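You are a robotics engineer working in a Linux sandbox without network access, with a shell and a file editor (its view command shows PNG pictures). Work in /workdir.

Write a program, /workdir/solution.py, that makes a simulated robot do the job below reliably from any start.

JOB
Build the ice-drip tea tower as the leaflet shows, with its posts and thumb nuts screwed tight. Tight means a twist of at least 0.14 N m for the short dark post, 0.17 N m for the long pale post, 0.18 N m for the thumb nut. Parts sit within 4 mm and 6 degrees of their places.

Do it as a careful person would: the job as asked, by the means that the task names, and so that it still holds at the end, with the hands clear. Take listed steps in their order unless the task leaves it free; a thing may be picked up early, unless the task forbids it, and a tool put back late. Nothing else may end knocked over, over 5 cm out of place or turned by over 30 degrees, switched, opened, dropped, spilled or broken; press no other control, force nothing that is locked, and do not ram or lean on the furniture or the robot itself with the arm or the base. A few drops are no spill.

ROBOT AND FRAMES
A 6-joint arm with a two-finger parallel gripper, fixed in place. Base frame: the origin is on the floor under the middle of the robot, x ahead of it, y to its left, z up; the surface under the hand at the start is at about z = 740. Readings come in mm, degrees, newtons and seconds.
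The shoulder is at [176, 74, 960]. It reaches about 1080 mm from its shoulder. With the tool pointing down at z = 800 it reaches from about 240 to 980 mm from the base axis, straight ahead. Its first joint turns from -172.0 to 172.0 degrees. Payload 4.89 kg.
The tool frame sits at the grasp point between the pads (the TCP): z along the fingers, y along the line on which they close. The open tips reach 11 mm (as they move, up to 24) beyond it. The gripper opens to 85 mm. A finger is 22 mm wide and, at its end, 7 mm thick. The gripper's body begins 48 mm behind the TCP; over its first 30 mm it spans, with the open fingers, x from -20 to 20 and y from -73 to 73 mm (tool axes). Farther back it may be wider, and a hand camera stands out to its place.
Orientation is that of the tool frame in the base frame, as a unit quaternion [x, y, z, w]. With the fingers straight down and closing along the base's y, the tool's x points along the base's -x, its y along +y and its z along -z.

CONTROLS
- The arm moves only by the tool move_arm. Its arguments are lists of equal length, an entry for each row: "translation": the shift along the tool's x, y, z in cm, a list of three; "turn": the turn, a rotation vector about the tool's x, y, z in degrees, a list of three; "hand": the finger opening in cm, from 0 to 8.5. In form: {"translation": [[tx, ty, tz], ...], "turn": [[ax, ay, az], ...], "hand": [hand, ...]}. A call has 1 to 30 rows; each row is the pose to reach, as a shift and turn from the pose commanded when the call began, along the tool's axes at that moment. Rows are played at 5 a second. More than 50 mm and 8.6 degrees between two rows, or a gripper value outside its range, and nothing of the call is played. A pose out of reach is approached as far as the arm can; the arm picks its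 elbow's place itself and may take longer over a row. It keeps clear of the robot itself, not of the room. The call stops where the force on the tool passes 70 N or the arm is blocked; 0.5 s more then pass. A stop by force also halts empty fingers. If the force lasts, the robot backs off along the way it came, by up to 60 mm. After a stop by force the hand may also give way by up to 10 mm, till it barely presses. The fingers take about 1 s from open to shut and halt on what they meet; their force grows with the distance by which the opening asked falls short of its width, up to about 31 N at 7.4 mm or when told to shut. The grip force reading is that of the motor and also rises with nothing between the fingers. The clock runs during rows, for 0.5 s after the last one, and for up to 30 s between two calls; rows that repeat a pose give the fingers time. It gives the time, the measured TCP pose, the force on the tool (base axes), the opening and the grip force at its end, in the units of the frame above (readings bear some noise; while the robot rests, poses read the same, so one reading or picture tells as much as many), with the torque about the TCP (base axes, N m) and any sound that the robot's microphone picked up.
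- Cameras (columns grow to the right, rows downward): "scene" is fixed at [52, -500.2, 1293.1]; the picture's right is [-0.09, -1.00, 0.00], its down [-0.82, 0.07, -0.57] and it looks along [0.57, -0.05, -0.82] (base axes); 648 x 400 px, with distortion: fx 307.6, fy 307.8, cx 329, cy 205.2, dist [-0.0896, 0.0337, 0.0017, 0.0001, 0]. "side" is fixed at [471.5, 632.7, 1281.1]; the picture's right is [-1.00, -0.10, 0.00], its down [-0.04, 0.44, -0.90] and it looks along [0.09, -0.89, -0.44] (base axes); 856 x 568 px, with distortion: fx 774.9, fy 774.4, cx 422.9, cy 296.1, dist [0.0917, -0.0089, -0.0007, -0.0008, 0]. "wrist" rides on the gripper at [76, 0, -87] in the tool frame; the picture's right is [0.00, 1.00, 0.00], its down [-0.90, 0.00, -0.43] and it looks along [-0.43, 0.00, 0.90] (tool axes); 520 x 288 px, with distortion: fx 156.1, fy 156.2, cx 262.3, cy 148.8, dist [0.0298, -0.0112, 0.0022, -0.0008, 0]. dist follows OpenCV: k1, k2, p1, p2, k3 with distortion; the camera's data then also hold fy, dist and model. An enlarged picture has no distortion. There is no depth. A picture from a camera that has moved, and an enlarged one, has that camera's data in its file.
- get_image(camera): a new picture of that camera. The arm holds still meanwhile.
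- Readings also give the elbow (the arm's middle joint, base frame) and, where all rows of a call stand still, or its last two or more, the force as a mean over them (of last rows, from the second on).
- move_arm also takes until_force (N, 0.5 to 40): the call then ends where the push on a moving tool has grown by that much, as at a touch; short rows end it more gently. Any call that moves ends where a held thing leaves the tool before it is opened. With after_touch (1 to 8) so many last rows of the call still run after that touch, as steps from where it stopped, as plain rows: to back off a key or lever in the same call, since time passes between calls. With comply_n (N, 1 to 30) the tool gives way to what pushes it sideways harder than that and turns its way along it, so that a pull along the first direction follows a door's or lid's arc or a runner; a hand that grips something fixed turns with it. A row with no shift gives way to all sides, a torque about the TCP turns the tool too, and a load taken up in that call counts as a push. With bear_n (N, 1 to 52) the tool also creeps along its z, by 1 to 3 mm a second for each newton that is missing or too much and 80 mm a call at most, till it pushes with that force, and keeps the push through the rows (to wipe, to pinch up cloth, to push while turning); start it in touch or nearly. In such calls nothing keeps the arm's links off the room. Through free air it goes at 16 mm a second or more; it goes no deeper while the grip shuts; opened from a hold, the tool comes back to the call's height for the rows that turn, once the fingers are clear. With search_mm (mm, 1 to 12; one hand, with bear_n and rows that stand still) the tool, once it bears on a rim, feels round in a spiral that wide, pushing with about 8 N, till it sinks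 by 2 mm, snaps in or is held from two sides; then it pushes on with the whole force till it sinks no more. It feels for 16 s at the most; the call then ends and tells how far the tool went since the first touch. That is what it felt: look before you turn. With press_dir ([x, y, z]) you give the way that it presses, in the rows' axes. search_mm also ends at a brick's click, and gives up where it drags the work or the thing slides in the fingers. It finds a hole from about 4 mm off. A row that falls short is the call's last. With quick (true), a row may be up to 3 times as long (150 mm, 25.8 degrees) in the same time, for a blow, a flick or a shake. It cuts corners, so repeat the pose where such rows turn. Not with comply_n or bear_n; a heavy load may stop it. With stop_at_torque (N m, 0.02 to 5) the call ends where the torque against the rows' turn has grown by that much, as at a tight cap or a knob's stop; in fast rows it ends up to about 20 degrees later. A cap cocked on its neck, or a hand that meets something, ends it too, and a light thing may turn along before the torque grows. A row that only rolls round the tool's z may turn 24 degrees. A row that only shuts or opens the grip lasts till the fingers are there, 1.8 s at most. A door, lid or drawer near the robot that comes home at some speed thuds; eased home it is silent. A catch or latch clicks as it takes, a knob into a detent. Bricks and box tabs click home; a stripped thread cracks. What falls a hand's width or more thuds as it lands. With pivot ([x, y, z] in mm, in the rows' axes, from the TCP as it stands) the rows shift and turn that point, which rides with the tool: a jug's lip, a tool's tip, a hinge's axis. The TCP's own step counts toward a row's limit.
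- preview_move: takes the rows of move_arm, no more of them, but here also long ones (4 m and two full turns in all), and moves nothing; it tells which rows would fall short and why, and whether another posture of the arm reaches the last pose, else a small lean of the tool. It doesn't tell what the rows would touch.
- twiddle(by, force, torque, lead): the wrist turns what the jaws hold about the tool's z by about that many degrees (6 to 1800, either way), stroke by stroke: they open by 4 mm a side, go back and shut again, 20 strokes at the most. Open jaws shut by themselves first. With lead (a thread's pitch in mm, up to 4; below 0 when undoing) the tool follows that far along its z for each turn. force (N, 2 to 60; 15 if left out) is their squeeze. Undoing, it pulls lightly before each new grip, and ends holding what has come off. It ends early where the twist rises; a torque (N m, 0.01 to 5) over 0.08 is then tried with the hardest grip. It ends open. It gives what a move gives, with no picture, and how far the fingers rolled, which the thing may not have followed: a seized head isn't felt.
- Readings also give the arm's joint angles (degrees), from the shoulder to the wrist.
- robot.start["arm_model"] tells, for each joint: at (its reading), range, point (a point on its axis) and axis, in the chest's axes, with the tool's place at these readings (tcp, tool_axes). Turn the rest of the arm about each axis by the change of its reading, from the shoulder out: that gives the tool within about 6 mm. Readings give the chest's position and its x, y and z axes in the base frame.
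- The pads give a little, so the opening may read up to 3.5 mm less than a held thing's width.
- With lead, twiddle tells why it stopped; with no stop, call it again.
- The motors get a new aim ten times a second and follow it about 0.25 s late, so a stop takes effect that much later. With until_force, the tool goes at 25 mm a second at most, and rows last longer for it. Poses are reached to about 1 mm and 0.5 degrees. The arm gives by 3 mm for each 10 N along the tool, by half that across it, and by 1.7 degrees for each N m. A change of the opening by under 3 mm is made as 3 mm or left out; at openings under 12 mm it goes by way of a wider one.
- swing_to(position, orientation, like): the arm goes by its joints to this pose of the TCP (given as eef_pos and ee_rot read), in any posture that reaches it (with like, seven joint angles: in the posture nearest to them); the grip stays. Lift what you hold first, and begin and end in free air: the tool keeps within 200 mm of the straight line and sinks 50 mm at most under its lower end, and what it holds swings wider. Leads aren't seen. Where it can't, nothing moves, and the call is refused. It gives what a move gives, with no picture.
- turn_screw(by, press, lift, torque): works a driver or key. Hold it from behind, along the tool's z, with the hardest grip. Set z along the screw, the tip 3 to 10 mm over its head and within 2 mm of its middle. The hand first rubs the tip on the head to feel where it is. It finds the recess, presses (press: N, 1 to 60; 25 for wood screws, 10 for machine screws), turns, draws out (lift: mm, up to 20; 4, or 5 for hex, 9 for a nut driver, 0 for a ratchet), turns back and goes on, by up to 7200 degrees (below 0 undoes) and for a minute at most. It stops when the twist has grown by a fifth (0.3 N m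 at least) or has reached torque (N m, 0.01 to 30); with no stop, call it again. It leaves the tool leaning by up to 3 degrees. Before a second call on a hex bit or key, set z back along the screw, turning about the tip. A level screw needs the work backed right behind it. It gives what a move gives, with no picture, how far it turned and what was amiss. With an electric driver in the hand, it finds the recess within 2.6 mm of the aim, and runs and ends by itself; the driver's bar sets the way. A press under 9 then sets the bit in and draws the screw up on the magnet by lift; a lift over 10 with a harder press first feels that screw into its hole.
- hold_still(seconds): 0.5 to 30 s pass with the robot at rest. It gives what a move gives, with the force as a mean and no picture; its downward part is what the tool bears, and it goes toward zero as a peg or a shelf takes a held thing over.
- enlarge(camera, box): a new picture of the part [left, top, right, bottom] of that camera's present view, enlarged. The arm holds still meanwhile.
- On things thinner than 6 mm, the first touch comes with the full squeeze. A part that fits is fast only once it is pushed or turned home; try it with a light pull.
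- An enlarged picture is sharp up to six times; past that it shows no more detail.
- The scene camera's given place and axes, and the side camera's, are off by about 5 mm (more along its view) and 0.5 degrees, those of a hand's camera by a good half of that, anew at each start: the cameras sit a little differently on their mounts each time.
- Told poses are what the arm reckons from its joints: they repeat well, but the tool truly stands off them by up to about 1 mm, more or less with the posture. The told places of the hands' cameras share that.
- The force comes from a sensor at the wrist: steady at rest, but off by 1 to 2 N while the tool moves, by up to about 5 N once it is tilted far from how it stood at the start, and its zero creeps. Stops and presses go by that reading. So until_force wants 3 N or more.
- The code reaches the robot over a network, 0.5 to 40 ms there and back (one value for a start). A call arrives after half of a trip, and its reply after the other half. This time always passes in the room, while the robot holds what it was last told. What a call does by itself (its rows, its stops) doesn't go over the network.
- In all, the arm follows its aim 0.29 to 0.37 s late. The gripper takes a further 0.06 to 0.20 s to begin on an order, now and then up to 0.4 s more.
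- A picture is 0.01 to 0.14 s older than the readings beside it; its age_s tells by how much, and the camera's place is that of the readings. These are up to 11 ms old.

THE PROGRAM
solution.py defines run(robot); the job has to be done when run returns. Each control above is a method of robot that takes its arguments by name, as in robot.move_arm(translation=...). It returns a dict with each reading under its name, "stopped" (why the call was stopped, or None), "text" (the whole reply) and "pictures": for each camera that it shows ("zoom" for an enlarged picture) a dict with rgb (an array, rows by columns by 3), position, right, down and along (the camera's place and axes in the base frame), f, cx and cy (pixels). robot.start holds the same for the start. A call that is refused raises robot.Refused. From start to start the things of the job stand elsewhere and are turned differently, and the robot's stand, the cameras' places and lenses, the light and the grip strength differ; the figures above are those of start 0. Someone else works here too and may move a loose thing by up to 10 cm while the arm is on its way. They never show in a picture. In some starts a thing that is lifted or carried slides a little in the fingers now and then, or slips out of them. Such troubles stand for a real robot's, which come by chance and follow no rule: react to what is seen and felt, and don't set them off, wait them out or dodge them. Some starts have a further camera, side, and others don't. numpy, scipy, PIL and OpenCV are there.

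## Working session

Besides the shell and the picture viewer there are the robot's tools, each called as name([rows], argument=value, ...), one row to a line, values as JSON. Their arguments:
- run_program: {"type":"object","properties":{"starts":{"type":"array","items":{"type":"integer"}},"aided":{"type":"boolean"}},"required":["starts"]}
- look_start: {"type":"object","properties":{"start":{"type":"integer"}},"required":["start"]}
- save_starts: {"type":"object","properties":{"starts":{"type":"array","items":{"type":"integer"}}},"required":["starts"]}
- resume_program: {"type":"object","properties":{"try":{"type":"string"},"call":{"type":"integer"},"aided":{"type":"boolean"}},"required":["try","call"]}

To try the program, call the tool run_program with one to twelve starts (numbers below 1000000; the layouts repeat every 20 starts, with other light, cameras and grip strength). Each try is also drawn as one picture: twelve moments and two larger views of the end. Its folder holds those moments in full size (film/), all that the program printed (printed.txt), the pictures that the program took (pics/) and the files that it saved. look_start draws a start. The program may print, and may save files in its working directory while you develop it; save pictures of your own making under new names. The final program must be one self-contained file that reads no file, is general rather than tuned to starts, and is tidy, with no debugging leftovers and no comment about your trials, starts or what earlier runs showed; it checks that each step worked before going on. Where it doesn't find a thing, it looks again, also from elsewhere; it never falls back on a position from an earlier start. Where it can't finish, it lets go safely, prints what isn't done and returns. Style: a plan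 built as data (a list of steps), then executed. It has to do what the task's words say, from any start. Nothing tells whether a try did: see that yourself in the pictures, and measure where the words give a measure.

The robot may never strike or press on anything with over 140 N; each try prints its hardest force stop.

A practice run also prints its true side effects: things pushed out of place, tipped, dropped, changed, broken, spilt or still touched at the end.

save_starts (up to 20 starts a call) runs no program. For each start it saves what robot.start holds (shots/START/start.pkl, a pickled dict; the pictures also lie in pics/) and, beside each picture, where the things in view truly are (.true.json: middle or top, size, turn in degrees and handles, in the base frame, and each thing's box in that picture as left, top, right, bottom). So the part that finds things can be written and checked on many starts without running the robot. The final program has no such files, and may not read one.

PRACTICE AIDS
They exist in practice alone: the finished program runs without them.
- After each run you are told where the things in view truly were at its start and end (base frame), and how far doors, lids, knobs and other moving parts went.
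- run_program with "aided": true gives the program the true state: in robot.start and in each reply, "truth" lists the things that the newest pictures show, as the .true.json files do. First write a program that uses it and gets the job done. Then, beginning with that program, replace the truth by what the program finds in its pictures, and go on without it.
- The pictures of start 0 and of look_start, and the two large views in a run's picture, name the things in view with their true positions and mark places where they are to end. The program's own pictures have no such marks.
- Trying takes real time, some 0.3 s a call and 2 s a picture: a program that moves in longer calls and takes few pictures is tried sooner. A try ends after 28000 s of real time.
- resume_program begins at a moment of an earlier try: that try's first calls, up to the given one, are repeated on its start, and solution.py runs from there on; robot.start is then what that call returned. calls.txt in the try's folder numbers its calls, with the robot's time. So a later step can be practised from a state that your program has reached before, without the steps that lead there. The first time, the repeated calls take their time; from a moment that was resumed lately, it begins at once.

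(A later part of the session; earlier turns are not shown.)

```bash
cd /workdir && cat src/d_view.py src/e_find.py
```

```text
# ----------------------------------------------------------------------------
# Pictures, and fitting shapes to their edges
# ----------------------------------------------------------------------------

class View:
    """One picture with its camera. `mount` corrects the told camera pose, `covers` are solids in the way."""

    def __init__(self, picture, mount, covers=()):
        axes = Rotation.from_matrix(np.column_stack([picture[k] for k in ('right', 'down', 'along')]))
        self.told = pose(picture['position'], axes.as_matrix())
        self.mount, self.covers = mount, list(covers)
        self.f, self.centre = picture['f'], np.array([picture['cx'], picture['cy']])
        self.dist = picture.get('dist')
        self.rgb = cv2.GaussianBlur(picture['rgb'].astype(np.float32), (0, 0), 0.8)
        self.size = np.array(self.rgb.shape[1::-1])
        self.fields = {}

    @property
    def pose(self):
        return self.told @ self.mount

    @property
    def eye(self):
        return self.pose[:3, 3]

    def project(self, points, camera=None):
        local = apply(inverse(self.pose if camera is None else camera), points)
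        flat = np.clip(local[..., :2] / np.maximum(local[..., 2:], 1e-3), -3, 3)
        if self.dist is not None:
            square = (flat ** 2).sum(-1, keepdims=True)
            flat = flat * (1 + self.dist[0] * square + self.dist[1] * square ** 2)
        return flat * self.f + self.centre

    def inside(self, pixels, margin=2.0):
        return np.all((pixels >= margin) & (pixels <= self.size - 1 - margin), -1)

    def scale(self, point):
        """Pixels to a millimetre at this point."""
        return self.f / max(apply(inverse(self.pose), point)[2], 30.0)

    @staticmethod
    def sample(image, pixels):
        pixels = np.ascontiguousarray(pixels, np.float32)
        return cv2.remap(image, pixels, None, cv2.INTER_LINEAR, borderMode=cv2.BORDER_REPLICATE)

    def outline(self, shape, place, covers=()):
        """The shape's visible edge points, their pixels and the edges' normals in the picture."""
        points, tangents = shape.edges(place, self.eye, self.covers + list(covers))
        pixels = self.project(points)
        along = self.project(points + tangents * 0.1) - pixels + 1e-9
        return points, pixels, unit(along[:, ::-1] * [1, -1])

    def claimed(self, things, kind):
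        """The pixels taken up by the hand, and by those known things that could pass for a part of this kind."""
        if 'hand' not in self.fields:
            rays = (np.stack(np.meshgrid(*(np.arange(0, size, 4) for size in self.size)), -1) - self.centre) / self.f
            ends = apply(self.pose, 200 * np.dstack([rays, np.ones(rays.shape[:2])]))
            hand = hidden(ends.reshape(-1, 3), self.eye, self.covers, -2.0).reshape(rays.shape[:2])
            self.fields['hand'] = cv2.resize(hand.astype(np.uint8), self.rgb.shape[1::-1])
        mask = self.fields['hand'].copy()
        for thing in things:
            alike = kind.colour in (thing.kind.colour, 'grey', 'print') or thing.name == 'leaflet'
            if alike or kind.colour == 'black' and thing.name != 'rack':
                if apply(inverse(self.pose), thing.corners)[:, 2].min() > 20:
                    cv2.fillConvexPoly(mask, cv2.convexHull(self.project(thing.corners).round().astype(np.int32)), 1)
        return cv2.dilate(mask, np.ones((7, 7), np.uint8)) > 0

    def field(self, blur):
        """Edge strength and doubled edge direction, as a vector of length up to one per pixel."""
        blur = 2 ** (round(2 * np.log2(max(blur, 0.5))) / 2)
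        if blur not in self.fields:
            logs = np.log(self.rgb + 14)
            dx, dy = (cv2.Sobel(logs, -1, i, 1 - i, scale=1 / 8) for i in (1, 0))
            vector = np.dstack([(dx * dx - dy * dy).mean(2), (2 * dx * dy).mean(2)])
            vector /= (dx * dx + dy * dy).mean(2, keepdims=True) + 0.02 ** 2
            self.fields[blur] = cv2.GaussianBlur(vector, (0, 0), blur) * np.hypot(1, blur / 1.6)
        return self.fields[blur]

    def match(self, pixels, normals, reach):
        """How far along each normal the likeliest edge lies, and how clear it is (0 to 1)."""
        steps = np.arange(-np.ceil(reach) - 1.5, np.ceil(reach) + 1.6, 0.5)
        side = normals[:, ::-1] * [1, -1]
        line = pixels[:, None] + steps[:, None] * normals[:, None]
        profile = sum(self.sample(self.rgb, line + s * side[:, None]) for s in (-1.2, 0, 1.2)) / 3
        slope = np.linalg.norm(profile[:, 2:] - profile[:, :-2], axis=2)
        contrast = slope[:, 1:-1] / (np.linalg.norm(profile[:, 2:-2], axis=2) + 24)
        before, middle, after = slope[:, :-2], slope[:, 1:-1], slope[:, 2:]
        clear = np.where((middle >= before) & (middle > after), contrast ** 2 / (contrast ** 2 + 0.02 ** 2), 0)
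        offsets = steps[2:-2] + 0.25 * (after - before) / np.maximum(2 * middle - before - after, 1e-6)
        best = (clear * np.exp(-0.7 * (steps[2:-2] / reach) ** 2)).argmax(1)
        rows = np.arange(len(pixels))
        return np.clip(offsets[rows, best], -reach - 1, reach + 1), clear[rows, best]


def nudged(place, frame, change):
    """The place after a small shift and turn, both given in the axes of `frame` and about its origin."""
    return frame @ pose(change[:3], turn(change[3:])) @ inverse(frame) @ place


def edge_pairs(view, shape, place, reach, covers=()):
    """Model points, the pixels of the edges found near them, the normals there, and weights."""
    points, pixels, normals = view.outline(shape, place, covers)
    keep = view.inside(pixels, 3)
    points, pixels, normals = points[keep], pixels[keep], normals[keep]
    if len(points) < 4:
        return None
    offsets, clear = view.match(pixels, normals, max(1.5, reach * view.scale(points.mean(0))))
    return points, pixels + offsets[:, None] * normals, normals, clear


def misfit(view, pairs, move=None, camera=None):
    points, found, normals, _ = pairs
    return ((view.project(points if move is None else apply(move, points), camera) - found) * normals).sum(1)


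def robust_step(residuals, weights, count, slack, spread, pull=None):
    """The change of `count` numbers that best lowers the residuals, outliers aside."""
    start = residuals(np.zeros(count))
    slopes = np.column_stack([(residuals(0.05 * e) - start) / 0.05 for e in np.eye(count)])
    change, pull = np.zeros(count), np.zeros(count) if pull is None else pull
    stiffness = 1 / np.asarray(slack, float) ** 2
    for width in (2 * spread, spread, spread):
        trust = weights / (1 + ((start + slopes @ change) / width) ** 2) ** 2
        change = np.linalg.solve(slopes.T @ (trust[:, None] * slopes) + np.diag(stiffness),
                                 -slopes.T @ (trust * start) - stiffness * pull)
    return change


REACHES = (3.0, 2.0, 1.2, 0.8, 0.6)


def refine(shape, place, views, slack, frame=None, covers=(), reaches=REACHES):
    """The place of the shape, fitted to the pictures.

    `slack` tells how freely it may shift and turn in `frame` (0: not at all), by default about its middle.
    """
    frame = pose(apply(place, Z * shape.height / 2)) if frame is None else frame
    free = np.flatnonzero(slack)
    total = np.zeros(len(free))

    def move(change):
        full = np.zeros(6)
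        full[free] = change
        return nudged(np.eye(4), frame, full)

    for reach in reaches:
        found = [(v, pairs) for v in views if (pairs := edge_pairs(v, shape, place, reach, covers)) is not None]
        if not found:
            break

        def residuals(change):
            return np.concatenate([misfit(v, pairs, move(change)) for v, pairs in found])

        width = max(0.8, 0.6 * reach * max(v.scale(frame[:3, 3]) for v, _ in found))
        change = robust_step(residuals, np.concatenate([pairs[3] for _, pairs in found]), len(free),
                             np.asarray(slack)[free], width, total)
        total += change
        place = move(change) @ place
    return place


def support(shape, place, views, covers=()):
    """The share of the shape's visible edges that the pictures bear out, and how many points that rests on."""
    hits = []
    for view in views:
        _, pixels, normals = view.outline(shape, place, covers)
        keep = view.inside(pixels, 3)
        if keep.sum() >= 4:
            width = max(1.2, 0.5 * view.scale(place[:3, 3]))
            offsets, clear = view.match(pixels[keep], normals[keep], width)
            doubled = np.c_[normals[:, 0] ** 2 - normals[:, 1] ** 2, 2 * normals[:, 0] * normals[:, 1]][keep]
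            vector = view.sample(view.field(0.5), (pixels[keep] + offsets[:, None] * normals[keep])[None])[0]
            aligned = np.clip((unit(vector + 1e-9) * doubled).sum(1), 0, 1) ** 2
            hits.append(clear * aligned * np.exp(-0.5 * (offsets / width) ** 2))
    hits = np.concatenate(hits) if hits else np.zeros(0)
    return (float(hits.mean()) if len(hits) else 0.0), len(hits)


def calibrate(mount, shape, place, views, seeming):
    """Corrects the hand camera's mount in place, on a thing that rests on the table. Returns the thing's place.

    `seeming` tells for each picture where the thing appears to be with the mount as it is.
    """
    for reach, spread in ((2, 20), (4, 3), (3, 2.4), (2, 1.6), (1.5, 1.2), (1, 0.9), (0.7, 0.9), (0.7, 0.9)):
        found = [(v, pairs, place @ inverse(own)) for v, own in zip(views, seeming)
                 if (pairs := edge_pairs(v, shape, own, reach)) is not None]

        def move(change):
            return nudged(np.eye(4), pose(place[:3, 3]), [change[6], change[7], 0, 0, 0, change[8]])

        def residuals(change):
            camera = mount @ pose(change[:3], turn(change[3:6]))
            return np.concatenate([misfit(v, pairs, move(change) @ back, v.told @ camera) for v, pairs, back in found])

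        change = robust_step(residuals, np.concatenate([pairs[3] for _, pairs, _ in found]), 9,
                             np.repeat([1.5, 0.2, 5.0], 3), spread,
                             np.r_[mount[:3, 3], turn_vector(mount), np.zeros(3)])
        place = move(change) @ place
        mount[:] = mount @ pose(change[:3], turn(change[3:6]))
        seeming = [place] * len(views)
    return place


# ----------------------------------------------------------------------------
# Finding things
# ----------------------------------------------------------------------------

CELL = 4.0
GRID = np.stack([*np.meshgrid(np.arange(-1100, 1400, CELL), np.arange(-1300, 1300, CELL), indexing='ij')], -1)
GRID = np.dstack([GRID, np.full(GRID.shape[:2], TABLE)])


def chroma(rgb):
    logs = np.log(rgb + 6.0)
    return np.stack([logs[..., 0] - logs[..., 1], logs[..., 2] - logs[..., 1]], -1)


def table_chroma(rgb):
    """The chroma of the table: a grey that many of the brighter pixels share, less yellow than floor and walls."""
    values = chroma(rgb[rgb[..., 1] > 45])
    counts, *sides = np.histogram2d(*values.T, bins=(40, 32), range=[[-0.2, 0.2], [-0.3, 0.02]])
    counts = ndimage.gaussian_filter(counts, 1.5) * np.exp(sides[1][1:] / 0.06)
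    grey = np.array([side[i] + 0.005 for side, i in zip(sides, np.unravel_index(counts.argmax(), counts.shape))])
    for _ in range(2):
        grey = np.median(values[np.linalg.norm(values - grey, axis=1) < 0.06], axis=0)
    return grey


def largest_patch(mask):
    labels = ndimage.label(mask)[0]
    return labels == 1 + np.bincount(labels.ravel(), minlength=2)[1:].argmax()


def table_votes(view, grey):
    """For each cell of the grid: above zero where the picture shows bare table, below where it shows other things."""
    pixels = view.project(GRID)
    rgb = view.sample(view.rgb, pixels)
    bare = (np.linalg.norm(chroma(rgb) - grey, axis=-1) < 0.09) & (rgb[..., 1] > 35)
    return view.inside(pixels) * np.where(bare, 1, -0.6)


def table_top(votes):
    """The cells that the table's top covers, as far as it has been seen."""
    bare = largest_patch(ndimage.binary_opening(votes > 0, iterations=5))
    top = np.zeros(bare.shape, np.uint8)
    if bare.any():
        cv2.fillConvexPoly(top, cv2.convexHull(np.argwhere(bare)[:, ::-1].astype(np.int32)), 1)
    return top > 0


def ramp(values, zero, one):
    return np.clip((values - zero) / (one - zero), 0, 1)


# How well a pixel suits a colour, from its red and blue (both against the table's) and its brightness.
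COLOURS = {
    'red': lambda r, b, light: ramp(r, 0.45, 0.7) * ramp(b + 0.6 * r, -0.05, 0.15),
    'blue': lambda r, b, light: ramp(b, 0.07, 0.2),
    'glass': lambda r, b, light: ramp(r, -0.025, -0.07) * ramp(b, 0.2, 0.1),
    'brown': lambda r, b, light: ramp(r, 0.12, 0.24) * ramp(b + 1.5 * r, -0.08, 0.05) * ramp(b + 0.45 * r, 0.2, 0.05),
    'pale': lambda r, b, light: ramp(r, 0.07, 0.13) * ramp(b + 1.2 * r, 0.05, -0.03) * ramp(b, -0.9, -0.65),
    'brass': lambda r, b, light: ramp(b + 2.2 * np.maximum(r, 0), -0.03, -0.2) * ramp(b, -0.15, -0.3),
    'grey': lambda r, b, light: ramp(abs(r - 0.05), 0.13, 0.08) * ramp(abs(b + 0.05), 0.2, 0.12),
    'slate': lambda r, b, light: ramp(abs(r - 0.04), 0.14, 0.08) * ramp(abs(b), 0.2, 0.12) * ramp(light, 1.1, 0.5),
    'print': lambda r, b, light: ramp(abs(r - 0.07), 0.09, 0.04) * ramp(abs(b + 0.07), 0.2, 0.12),
    'black': lambda r, b, light: ramp(light, 0.55, 0.3) * ramp(r, 0.45, 0.3),
}


class Kind:
    """What the parts of one name share: colour, number, the turn after which they look the same, ways to rest."""

    def __init__(self, name, colour, count, symmetry, tilts, rare_tilts=(), shape=None):
        self.name, self.colour, self.count, self.symmetry = name, colour, count, symmetry
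        self.tilts, self.rare_tilts = tilts, rare_tilts
        self.shape = shape or SHAPES[name]


KINDS = {kind.name: kind for kind in (
    Kind('base', 'slate', 1, 180, (0,)),
    Kind('rack', 'pale', 1, 360, (0,)),
    Kind('shelf', 'brown', 2, 180, (0,)),
    Kind('leaflet', 'print', 1, 360, (60,)),
    Kind('ring', 'red', 2, 0, (0,), (180, 54)),
    Kind('plate', 'blue', 1, 0, (0,), (180, 90)),
    Kind('dark post', 'brown', 2, 60, (90,), (0,)),
    Kind('lid', 'brown', 1, 0, (0,), (180, 90)),
    Kind('pale post', 'pale', 2, 60, (0,), (90,)),
    Kind('nut', 'brass', 2, 0, (0,), (180, 90)),
    Kind('beaker', 'glass', 1, 0, (0,), (90, 180)),
    Kind('ice funnel', 'glass', 1, 0, (0, 90), (51, 180)),
    Kind('basket', 'grey', 1, 0, (0,), (78, 180)),
    Kind('leaf funnel', 'grey', 1, 0, (0, 90, 57), (180,)),
    Kind('needle', 'black', 1, 0, (0,), (85, 180)),
)}
LIKELY = 0.45   # a score above which a find is believed
SURE = 0.6      # a score above which no better candidate is sought
RAISED = {'shelf': 12.0, 'needle': 5.0}     # by the slats and by the rack's floor
LONG = ('shelf', 'dark post', 'pale post', 'needle')    # those that may come to lie with one end on another thing

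# Stems that tell a part from its likes: from where to where on its axis, the colour, and whether the part has one.
STEMS = {'needle': (10, 78, 'brass', True), 'ice funnel': (5, 20, 'glass', True), 'beaker': (-21, -6, 'glass', False)}
< truncated lines 305-371 >
... np.array(GRID.shape[:2]) - 1)
        return self.cells[cells[..., 0], cells[..., 1]]

    def tint(self, view, colour):
        """How well each pixel of the view suits the colour."""
        if 'shades' not in view.fields:
            shades = chroma(view.rgb) - self.grey
            bare = (np.linalg.norm(shades, axis=2) < 0.06) & (view.rgb[..., 1] > 35)
            level = 100.0
            if bare.mean() > 0.15:
                shades, level = shades - np.median(shades[bare], axis=0), np.percentile(view.rgb[bare, 1], 65)
            view.fields['shades'] = shades[..., 0], shades[..., 1], view.rgb[..., 1] / level
        if colour not in view.fields:
            values = COLOURS[colour](*view.fields['shades']).astype(np.float32)
            if colour == 'print':
                busy = cv2.GaussianBlur(np.linalg.norm(view.field(0.5), axis=2), (0, 0), 8)
                values = np.minimum(1, 1.5 * cv2.GaussianBlur(values, (0, 0), 4)) * ramp(busy, 0.15, 0.35)
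            view.fields[colour] = values.astype(np.float32)
        return view.fields[colour]

    def spots(self, kind, height, views, others, area=None):
        """Spots that are worth a closer search, the likeliest first."""
        places = GRID[self.box] + Z * height
        free = self.cells[self.box].copy()
        if area is not None:
            free &= np.linalg.norm((places - area[0])[..., :2], axis=-1) < area[1]
        points = places[free]
        total, seen = np.zeros((2, len(points)))
        for view in views:
            pixels = view.project(points)
            values = self.tint(view, kind.colour) * ~view.claimed(others, kind)
            if kind.colour == 'grey':
                values = values * np.linalg.norm(view.field(0.5), axis=2) ** 2
            inside = view.inside(pixels)
            behind = view.eye + (points[inside] - view.eye) * (view.eye[2] - TABLE) / (view.eye[2] - TABLE - height)
            weight = np.where(self.on_table(behind), 1.0, 0.15)
            total[inside] += weight * values[tuple(pixels[inside].round().astype(int).T[::-1])]
            seen += inside
        likely = np.zeros(free.shape)
        likely[free] = total / (seen + 0.3)
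        size = min(kind.shape.radius, 50.0) * 0.6 / CELL
        likely = ndimage.gaussian_filter(likely, size) - 0.7 * ndimage.gaussian_filter(likely, 4 * size)
        peaks = (likely == ndimage.maximum_filter(likely, int(3 * size) | 1)) & free & (likely > 0.02)
        return places[peaks][np.argsort(-likely[peaks])]

    @staticmethod
    def best_views(point, views, count=4):
        def framing(view):
            pixel = view.project(point)
            return min(40.0, np.minimum(pixel, view.size - pixel).min() / view.scale(point)) + view.scale(point)
        return [v for v in sorted(views, key=framing, reverse=True)[:count] if framing(v) > 0]

    def sweep(self, kind, place, views, radius, step, covers=(), plane=(X, Y)):
        """The best shift of the place in the plane within the radius, and its merit."""
        line = np.arange(-radius, radius + 0.1, step)
        shifts = np.array([[x, y] for x in line for y in line if x * x + y * y <= 1.2 * radius ** 2]) @ plane
        edge, edges, tint, tints = np.zeros((4, len(shifts)))
        for view in views:
            points, _, normals = view.outline(kind.shape, place, covers)
            if len(points) > 3:
                some = slice(None, None, 1 + len(points) // 90)
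                doubled = np.c_[normals[:, 0] ** 2 - normals[:, 1] ** 2, 2 * normals[:, 0] * normals[:, 1]][some]
                pixels = view.project(points[some] + shifts[:, None])
                field = view.field(0.45 * step * view.scale(place[:3, 3]))
                edge += ((view.sample(field, pixels) * doubled).sum(2) * view.inside(pixels)).sum(1)
                edges += view.inside(pixels).sum(1)
            points = kind.shape.surface(place, view.eye, view.covers + list(covers))
            if len(points):
                pixels = view.project(points + shifts[:, None])
                tint += (view.sample(self.tint(view, kind.colour), pixels) * view.inside(pixels)).sum(1)
                tints += view.inside(pixels).sum(1)
        merit = edge / (edges + 15) + 0.4 * tint / (tints + 3)
        return shifted(place, shifts[merit.argmax()]), merit.max()

    def tinted(self, colour, views, shown):
        """The share of points that have the colour, half if there are none. `shown` gives them for each view."""
        values = [0.5]
        for view in views:
            pixels = view.project(shown(view))
            if view.inside(pixels).any():
                values.extend(view.sample(self.tint(view, colour), pixels[view.inside(pixels)][None])[0])
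        return float(np.mean(values))

    def judge_stem(self, kind, place, views, covers):
        """How well the pictures bear out that the part has its stem, or has none, where that shows beside its body."""
        low, high, colour, present = STEMS[kind.name]
        axis = apply(place, np.linspace(low * Z, high * Z, 6))
        body = [solid for solid in kind.shape.placed(place) if clearance(axis, [solid]).min() > 0]
        share = self.tinted(colour, views, lambda view: axis[
            ~hidden(axis, view.eye, view.covers + covers, -1.0) & ~hidden(2 * axis - view.eye, view.eye, body, -3.0)])
        return 0.4 + 0.6 * ramp(share if present else 1 - share, 0.15, 0.45)

    def judge(self, kind, place, views, covers):
        """From 0 to 1: how well edges and colour bear out a part at this place."""
        share, count = support(kind.shape, place, views, covers)
        colour = self.tinted(kind.colour, views, lambda view: kind.shape.surface(place, view.eye, view.covers + covers))
        stem = self.judge_stem(kind, place, views, covers) if kind.name in STEMS else 1.0
        bare, covered = (sum(len(kind.shape.edges(place, view.eye, solids)[0]) for view in views[:2])
                         for solids in ((), covers))
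        return float(share * min(1.0, count / max(0.3 * bare, 0.5 * covered, 12)) * ramp(colour, 0.05, 0.5) * stem)

    def settle(self, kind, place, views, others):
        """A part refined from a place that is right to a few millimetres, still resting as it does."""
        covers = solids_near(others, place[:3, 3])
        round_ = kind.symmetry == 0 and abs(place[2, 2]) > 0.99
        lean = 0.4 * (kind.name == 'needle')
        slack = [8, 8, 0, lean, lean, 0 if round_ else 8]
        coarse = (9.0, 6.0, 4.0) if kind.shape.radius > 200 else ()
        place = refine(kind.shape, place, views, slack, covers=covers, reaches=coarse + REACHES)
        return Thing(kind, place, self.judge(kind, place, views, covers))

    def seek(self, kind, place, views, others, radius):
        """The like, from a place that may be off by as much as the radius."""
        swept = self.sweep(kind, place, views, radius, radius / 9, solids_near(others, place[:3, 3]))[0]
        return best_find(self.settle(kind, start, views, others) for start in (place, swept))

    def search(self, kind, spot, tilt, floor, views, others, keen=False):
        """The part that best explains the pictures near the spot, with this tilt. A keen search is narrow but fine."""
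        size = kind.shape.radius
        radius, step, stride = ((170, 14, 6) if size > 200 else (45, 5, 6) if size > 60 else
                                (12, 1.5, 10) if keen else (24, 4, 12))
        period = kind.symmetry if tilt % 180 == 0 else 360
        yaws = np.arange(0, max(period, 1), stride)
        if kind.name == 'leaflet':
            yaws = bearing(-spot) + np.arange(-60, 61, stride)
        views = self.best_views(np.array([*spot[:2], floor + 20]), views)
        coloured = kind.shape.skin[:, 0].mean(0)
        places = [resting(kind, spot, yaw, tilt, floor) for yaw in yaws]
        places = [shifted(place, (spot - apply(place, coloured)) * [1, 1, 0]) for place in places]
        tried = sorted((self.sweep(kind, place, views[:3], radius, step) for place in places), key=lambda fit: -fit[1])
        found = [self.settle(kind, self.sweep(kind, place, views, step, step / 2)[0], views, others)
                 for place, _ in tried[:10 if keen else 3]]
        best = best_find(found)
        if 60 < tilt < 120 or kind.name == 'rack':
            reversed_ = nudged(best.place, pose(apply(best.place, coloured)), [0, 0, 0, 0, 0, 180])
            best = best_find([best, self.settle(kind, self.sweep(kind, reversed_, views, 12, 2)[0], views, others)])
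        if 0.25 < best.score < SURE and size <= 60 and not keen:
            best = best_find([best, self.search(kind, apply(best.place, coloured), tilt, floor, views, others, True)])
        return best

    def candidates(self, kind, tilts, views, others, area=None, floor=None, limit=4, enough=1):
        """Places where a part of this kind may be, the best first."""
        found = []
        for tilt in tilts:
            level = TABLE + RAISED.get(kind.name, 0) * (tilt == 0) if floor is None else floor
            place = resting(kind, (0, 0), 0, tilt, level)
            height = min(np.percentile(apply(place, kind.shape.skin[:, 0])[:, 2], 70), level + 90) - TABLE
            for spot in self.spots(kind, height, views, others, area)[:limit]:
                sure = [t for t in found if t.score > SURE]
                if len(sure) < enough and not any(flat_distance(t.middle, spot) < 25 for t in sure):
                    thing = self.search(kind, spot, tilt, level, views, others)
                    if (kind.name in LONG and any(overlap(thing, other) for other in others)
                            and clearance(thing.middle, solids_near(others, thing.middle)) > 5):
                        thing = self.propped(thing, self.best_views(thing.middle, views), others)
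                    if not any(overlap(thing, other) for other in others + sure):
                        found.append(thing)
        return sorted(found, key=lambda thing: -thing.score)

    def inventory(self, views, things, kinds, least):
        """Adds to the things what the pictures show of these kinds. Returns the doubtful candidates."""
        doubtful = []
        for kind in kinds:
            while lacking := kind.count - sum(t.kind is kind for t in things):
                found = self.candidates(kind, kind.tilts, views, things, enough=lacking)
                if not found or found[0].score < least:
                    found += self.candidates(kind, kind.rare_tilts, views, things, limit=3)
                    doubtful += sorted(found, key=lambda thing: -thing.score)[:lacking + 2]
                    break
                for thing in found[:lacking]:
                    if thing.score >= least and not any(overlap(thing, other) for other in things):
                        things.append(thing)
        return doubtful

    def propped(self, thing, views, others):
        """The thing with its height and tilt left free, where that explains the pictures clearly better."""
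        kind, covers = thing.kind, solids_near(others, thing.middle)
        step = min(15.0, 500 / max(kind.shape.radius, kind.shape.height / 2))
        best, bar = thing, 0 if any(overlap(thing, other) for other in others) else thing.score + 0.06
        for tip in [np.zeros(3)] + [size * step * heading(a) for size in (1, 2) for a in range(0, 360, 60)]:
            place = nudged(thing.place, pose(thing.middle), [0, 0, 0, *tip])
            place = shifted(place, Z * (thing.corners[:, 2].min() - apply(place, kind.shape.corners)[:, 2].min()))
            place = self.sweep(kind, place, views, 12, 2, covers)[0]
            place = refine(kind.shape, place, views, [6, 6, 6, 8, 8, 8], covers=covers, reaches=(4.0,) + REACHES)
            sunk = TABLE - apply(place, kind.shape.corners)[:, 2].min()
            fit = self.settle(kind, shifted(place, Z * max(0.0, sunk)), views, others)
            if fit.score > bar and sunk < 4 and not any(overlap(fit, t) for t in others):
                best, bar = fit, fit.score
        return best

    def likeliest(self, found, views, others):
        """The best of these finds at each of a few spots, the best first. One that is upside down counts less."""
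        def ranked(things):
            return sorted(things, key=lambda thing: 0.05 * (thing.tilt > 150) - thing.score)

        found, chosen = ranked(found), []
        found = found[:1 if found and found[0].score > SURE else 4]
        for thing in ranked(self.propped(thing, views, others) for thing in found):
            if thing.score > 0.18 and all(flat_distance(thing.middle, other.middle) > 30 for other in chosen):
                chosen.append(thing)
        return chosen

    @staticmethod
    def floors(kind, others, spot, radius):
        """The heights at which a part may rest near the spot, each with the thing that bears it there, if any."""
        levels = [(level, None) for level in sorted({TABLE, TABLE + RAISED.get(kind.name, 0)})]
        near = [other for other in others if flat_distance(other.middle, spot) < 100 + radius]
        return levels + [(other.corners[:, 2].max() - 10 * (other.name == 'base'), other) for other in near
                         if other.name in ('base', 'rack', 'shelf')]

    def locate(self, kind, views, others, area, guesses=()):
        """The likeliest places of a part that may have come to rest anyhow in the area (a spot and a radius)."""
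        found = [self.settle(kind, place, views, others) for place in guesses]
        for floor, under in self.floors(kind, others, *area):
            if not any(thing.score > SURE for thing in found):
                things = self.candidates(kind, kind.tilts + kind.rare_tilts, views, others, area, floor)
                found += [thing for thing in things
                          if under is None or clearance(np.append(thing.middle[:2], floor - 1), under.solids) < 0]
        return self.likeliest(found, views, others)

    def scrutinize(self, doubt, views, others):
        """The like, for a part that is about where this doubtful find is."""
        kind, spot = doubt.kind, apply(doubt.place, doubt.shape.skin[:, 0]).mean(0)
        found = [self.search(kind, spot, tilt, doubt.corners[:, 2].min(), views, others, keen=True)
                 for tilt in kind.tilts + kind.rare_tilts]
        found = [thing for thing in found if not any(overlap(thing, other) for other in others)]
        return self.likeliest(found + [self.settle(kind, doubt.place, views, others)], views, others)


def overlap(a, b):
    """Whether two things cannot both be where they are thought to be."""
    if {a.name, b.name} == {'needle', 'rack'}:
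        return False
    points = (apply(thing.place, np.vstack([thing.shape.skin[:, 0], Z * thing.shape.height * 0.7])) for thing in (a, b))
    return any(clearance(own, other.solids).min() < -2.5 for own, other in zip(points, (b, a)))
```

```bash
cd /workdir && cat src/f_room.py src/g_eyes.py
```

```text
# ----------------------------------------------------------------------------
# The hand's bulk, and keeping it clear of things
# ----------------------------------------------------------------------------

TRAVEL_LEVEL = TABLE + 128      # above every loose part, wherever it may have been put
UNDERSIDE = np.array([-Z] + [unit(heading(angle + 50 * drop) - Z * drop)
                             for angle in range(0, 360, 36) for drop in (0, 0.6, 1.7)])


def tip_reach(opening):
    """How far the finger tips reach beyond the TCP."""
    return 24.0 - 57.15 * (0.9947 - np.sqrt(1 - (opening / 114.3 - 0.103) ** 2))


def box_points(low, high, spacing=10.0):
    lines = [np.linspace(a, b, 2 + int(abs(b - a) / spacing)) for a, b in zip(low, high)]
    points = np.stack(np.meshgrid(*lines), -1).reshape(-1, 3)
    return points[np.any(np.isclose(points, low) | np.isclose(points, high), axis=1)]


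def finger_boxes(opening):
    """The pad and the link behind it of one finger, as pairs of opposite corners in the tool frame."""
    half, tip = opening / 2, tip_reach(opening)
    return [((-11, half, tip - 38), (11, half + 8, tip)), ((-14, half + 2, tip - 62), (14, half + 30, tip - 36))]


@functools.lru_cache(maxsize=None)
def hand_points(opening):
    """Points on the pads, and on the rest of the hand with its camera, in the tool frame."""
    pad, link = (box_points(*box) for box in finger_boxes(opening))
    span = 66 + opening / 12
    knuckle = box_points((-20, opening / 2 + 8, -48), (20, span, -32))
    side = np.vstack([link, knuckle])
    body = [side, side * [1, -1, 1], box_points((-20, -span, -95), (20, span, -48), 12),
            box_points((-52, -16, -115), (-30, 16, -77), 12), box_points((60, -22, -115), (100, 22, -75), 12),
            box_points((38, -8, -125), (66, 8, -95), 12)]
    body += [np.c_[polygon(42, 16), np.full(16, z)] for z in range(-200, -80, 22)]
    return np.vstack([pad, pad * [1, -1, 1]]), np.vstack(body)


def hand_solids(tool, opening):
    """The parts of the hand that stand in its camera's way."""
    knuckle = (-20, opening * 0.3 + 6, -75), (20, opening / 2 + 44, tip_reach(opening) - 54)
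    solids = [prism_planes(rectangle(60, 146), -110, -62) @ inverse(tool)]
    for low, high in finger_boxes(opening) + [knuckle]:
        corners = rectangle(high[0] - low[0], high[1] - low[1]) + [0, (low[1] + high[1]) / 2]
        solids += [prism_planes(side * corners, low[2], high[2]) @ inverse(tool) for side in (1, -1)]
    return solids


def needed_rise(points, things, sideways, above):
    """How far the points must rise to keep these margins from the things and the table."""
    need = TABLE + above - points[:, 2].min()
    for thing in things:
        bound = np.hypot(thing.shape.radius, thing.shape.height / 2) + max(sideways, above) * 1.5
        near = points[np.hypot(*(points - thing.middle)[:, :2].T) < bound]
        for planes in thing.solids if len(near) else ():
            slope = np.where(np.abs(planes[:, 2]) < 1e-6, 1e-6, planes[:, 2])
            grown = planes[:, 3] - sideways * np.hypot(planes[:, 0], planes[:, 1]) - above * np.abs(slope)
            crossing = -(near @ planes[:, :3].T + grown) / slope
            top, bottom = crossing[:, slope > 0].min(1), crossing[:, slope < 0].max(1)
            need = max(need, top[top > bottom].max(initial=-np.inf))
    return need


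class Room:
    """The things as last seen, and the room that they leave for the arm."""

    def __init__(self, kin):
        self.kin = kin
        self.things = []
        self.pedestal = Thing(Kind('pedestal', 'slate', 1, 360, (0,)), pose([32, -82, TABLE]))

    def named(self, name):
        return [thing for thing in self.things if thing.name == name]

    def apart_from(self, *some):
        return [thing for thing in self.things if thing not in some]

    def lacks(self, kind):
        return len(self.named(kind.name)) < kind.count

    def taken(self, find):
        """Whether a known thing is where this find would be."""
        return any(overlap(find, thing) for thing in self.things)

    def arm_points(self, tool):
        """Points on the underside of the forearm and the wrist, or None where the pose is out of reach."""
        joints = self.kin.solve(tool, 1.0)
        if joints is None:
            return None
        elbow, first, second, third = self.kin.forward(joints)[1]
        forearm = [np.linspace(elbow, first, 14)[3:], first - 25 * unit(second - first)]
        wrist = [np.linspace(a - 25 * unit(b - a), b, 6) for a, b in ((first, second), (second, third))]
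        wrist += [third - 25 * tool[:3, 2], third + 25 * tool[:3, 2]]
        return np.vstack([(np.vstack(centres)[:, None] + radius * UNDERSIDE).reshape(-1, 3)
                          for centres, radius in ((forearm, 62), (wrist, 50))])

    def fits(self, tool, opening, margin, part=None, carried=False):
        """Whether the hand can come straight down to this pose at the part, keeping a margin from all else."""
        pads, body = (apply(tool, points) for points in hand_points(round(opening)))
        others, arm = self.apart_from(part) + [self.pedestal], self.arm_points(tool)
        return (arm is not None and needed_rise(pads, others, min(margin, 8), 0.5) <= 0
                and needed_rise(body, others, margin, max(margin, 6)) <= 0
                and needed_rise(arm, others, margin + 10, margin + 8) <= 0
                and (carried or part is None or needed_rise(body, [part], 2, 2) <= 0))

    def travel_rise(self, tool, opening, part=None, hold=None, margin=18.0):
        """How far this pose lies under the height at which the hand and its load may travel."""
        points = np.vstack(hand_points(round(opening)))
        if part is not None:
            points = np.vstack([points, apply(hold, np.vstack([part.shape.corners, part.shape.samples[::3, 0]]))])
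        points, arm = apply(tool, points), self.arm_points(tool)
        if arm is not None:
            points = np.vstack([points, arm])
        return max(needed_rise(points, self.apart_from(part), margin, margin), TRAVEL_LEVEL - points[:, 2].min())


# ----------------------------------------------------------------------------
# The hand camera
# ----------------------------------------------------------------------------

class Camera:
    """Takes enlarged pictures with the hand camera, and keeps its calibration."""

    def __init__(self, robot, arm):
        self.robot, self.arm = robot, arm
        self.mount = np.eye(4)
        self.whole = View(robot.start['pictures']['wrist'], self.mount)
        self.on_tool = inverse(arm.tool) @ self.whole.told
        self.bias = np.zeros(3)

    def take(self, box):
        view = View(self.robot.enlarge(camera='wrist', box=box)['pictures']['zoom'], self.mount,
                    hand_solids(self.arm.tool, self.arm.opening))
        view.tool = self.arm.tool
        view.told[:3, 3] -= self.bias
        return view

    def frame(self, points, margin):
        """A picture that shows these points with a margin around them."""
        camera = self.arm.tool @ self.on_tool
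        around = np.vstack([np.eye(3), -np.eye(3)]) * margin
        pixels = self.whole.project((np.reshape(points, (-1, 1, 3)) + around).reshape(-1, 3), camera)
        size = self.whole.size
        low, high = np.clip(pixels.min(0), 0, size), np.clip(pixels.max(0), 0, size)
        span = np.round(size * np.clip(((high - low) / size).max(), 1 / 6, 1))
        corner = np.clip(np.round((low + high - span) / 2), 0, size - span)
        return self.take([int(v) for v in (*corner, *(corner + span))])

    def agree_with_arm(self, views):
        """Removes the fixed offset between the camera's told places and the tool's."""
        rows = np.vstack([np.hstack([view.tool[:3, :3], np.eye(3)[:, :2]]) for view in views])
        offsets = np.concatenate([view.told[:3, 3] - view.tool[:3, 3] for view in views])
        found = np.linalg.lstsq(rows, offsets, rcond=None)[0]
        self.on_tool[:3, 3], bias = found[:3], np.append(found[3:], 0.0)
        self.bias += bias
        for view in views:
            view.told[:3, 3] -= bias

    def footprint(self, tool, box, places):
        """Which of these places a picture of the box would show from this tool pose."""
        pixels = self.whole.project(places, tool @ self.on_tool)
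        return np.all((pixels > np.add(box[:2], 14)) & (pixels < np.subtract(box[2:], 14)), -1)
```

```bash
cd /workdir
cmp solution.py v/sol_037.py && echo same
```

```text
same
```

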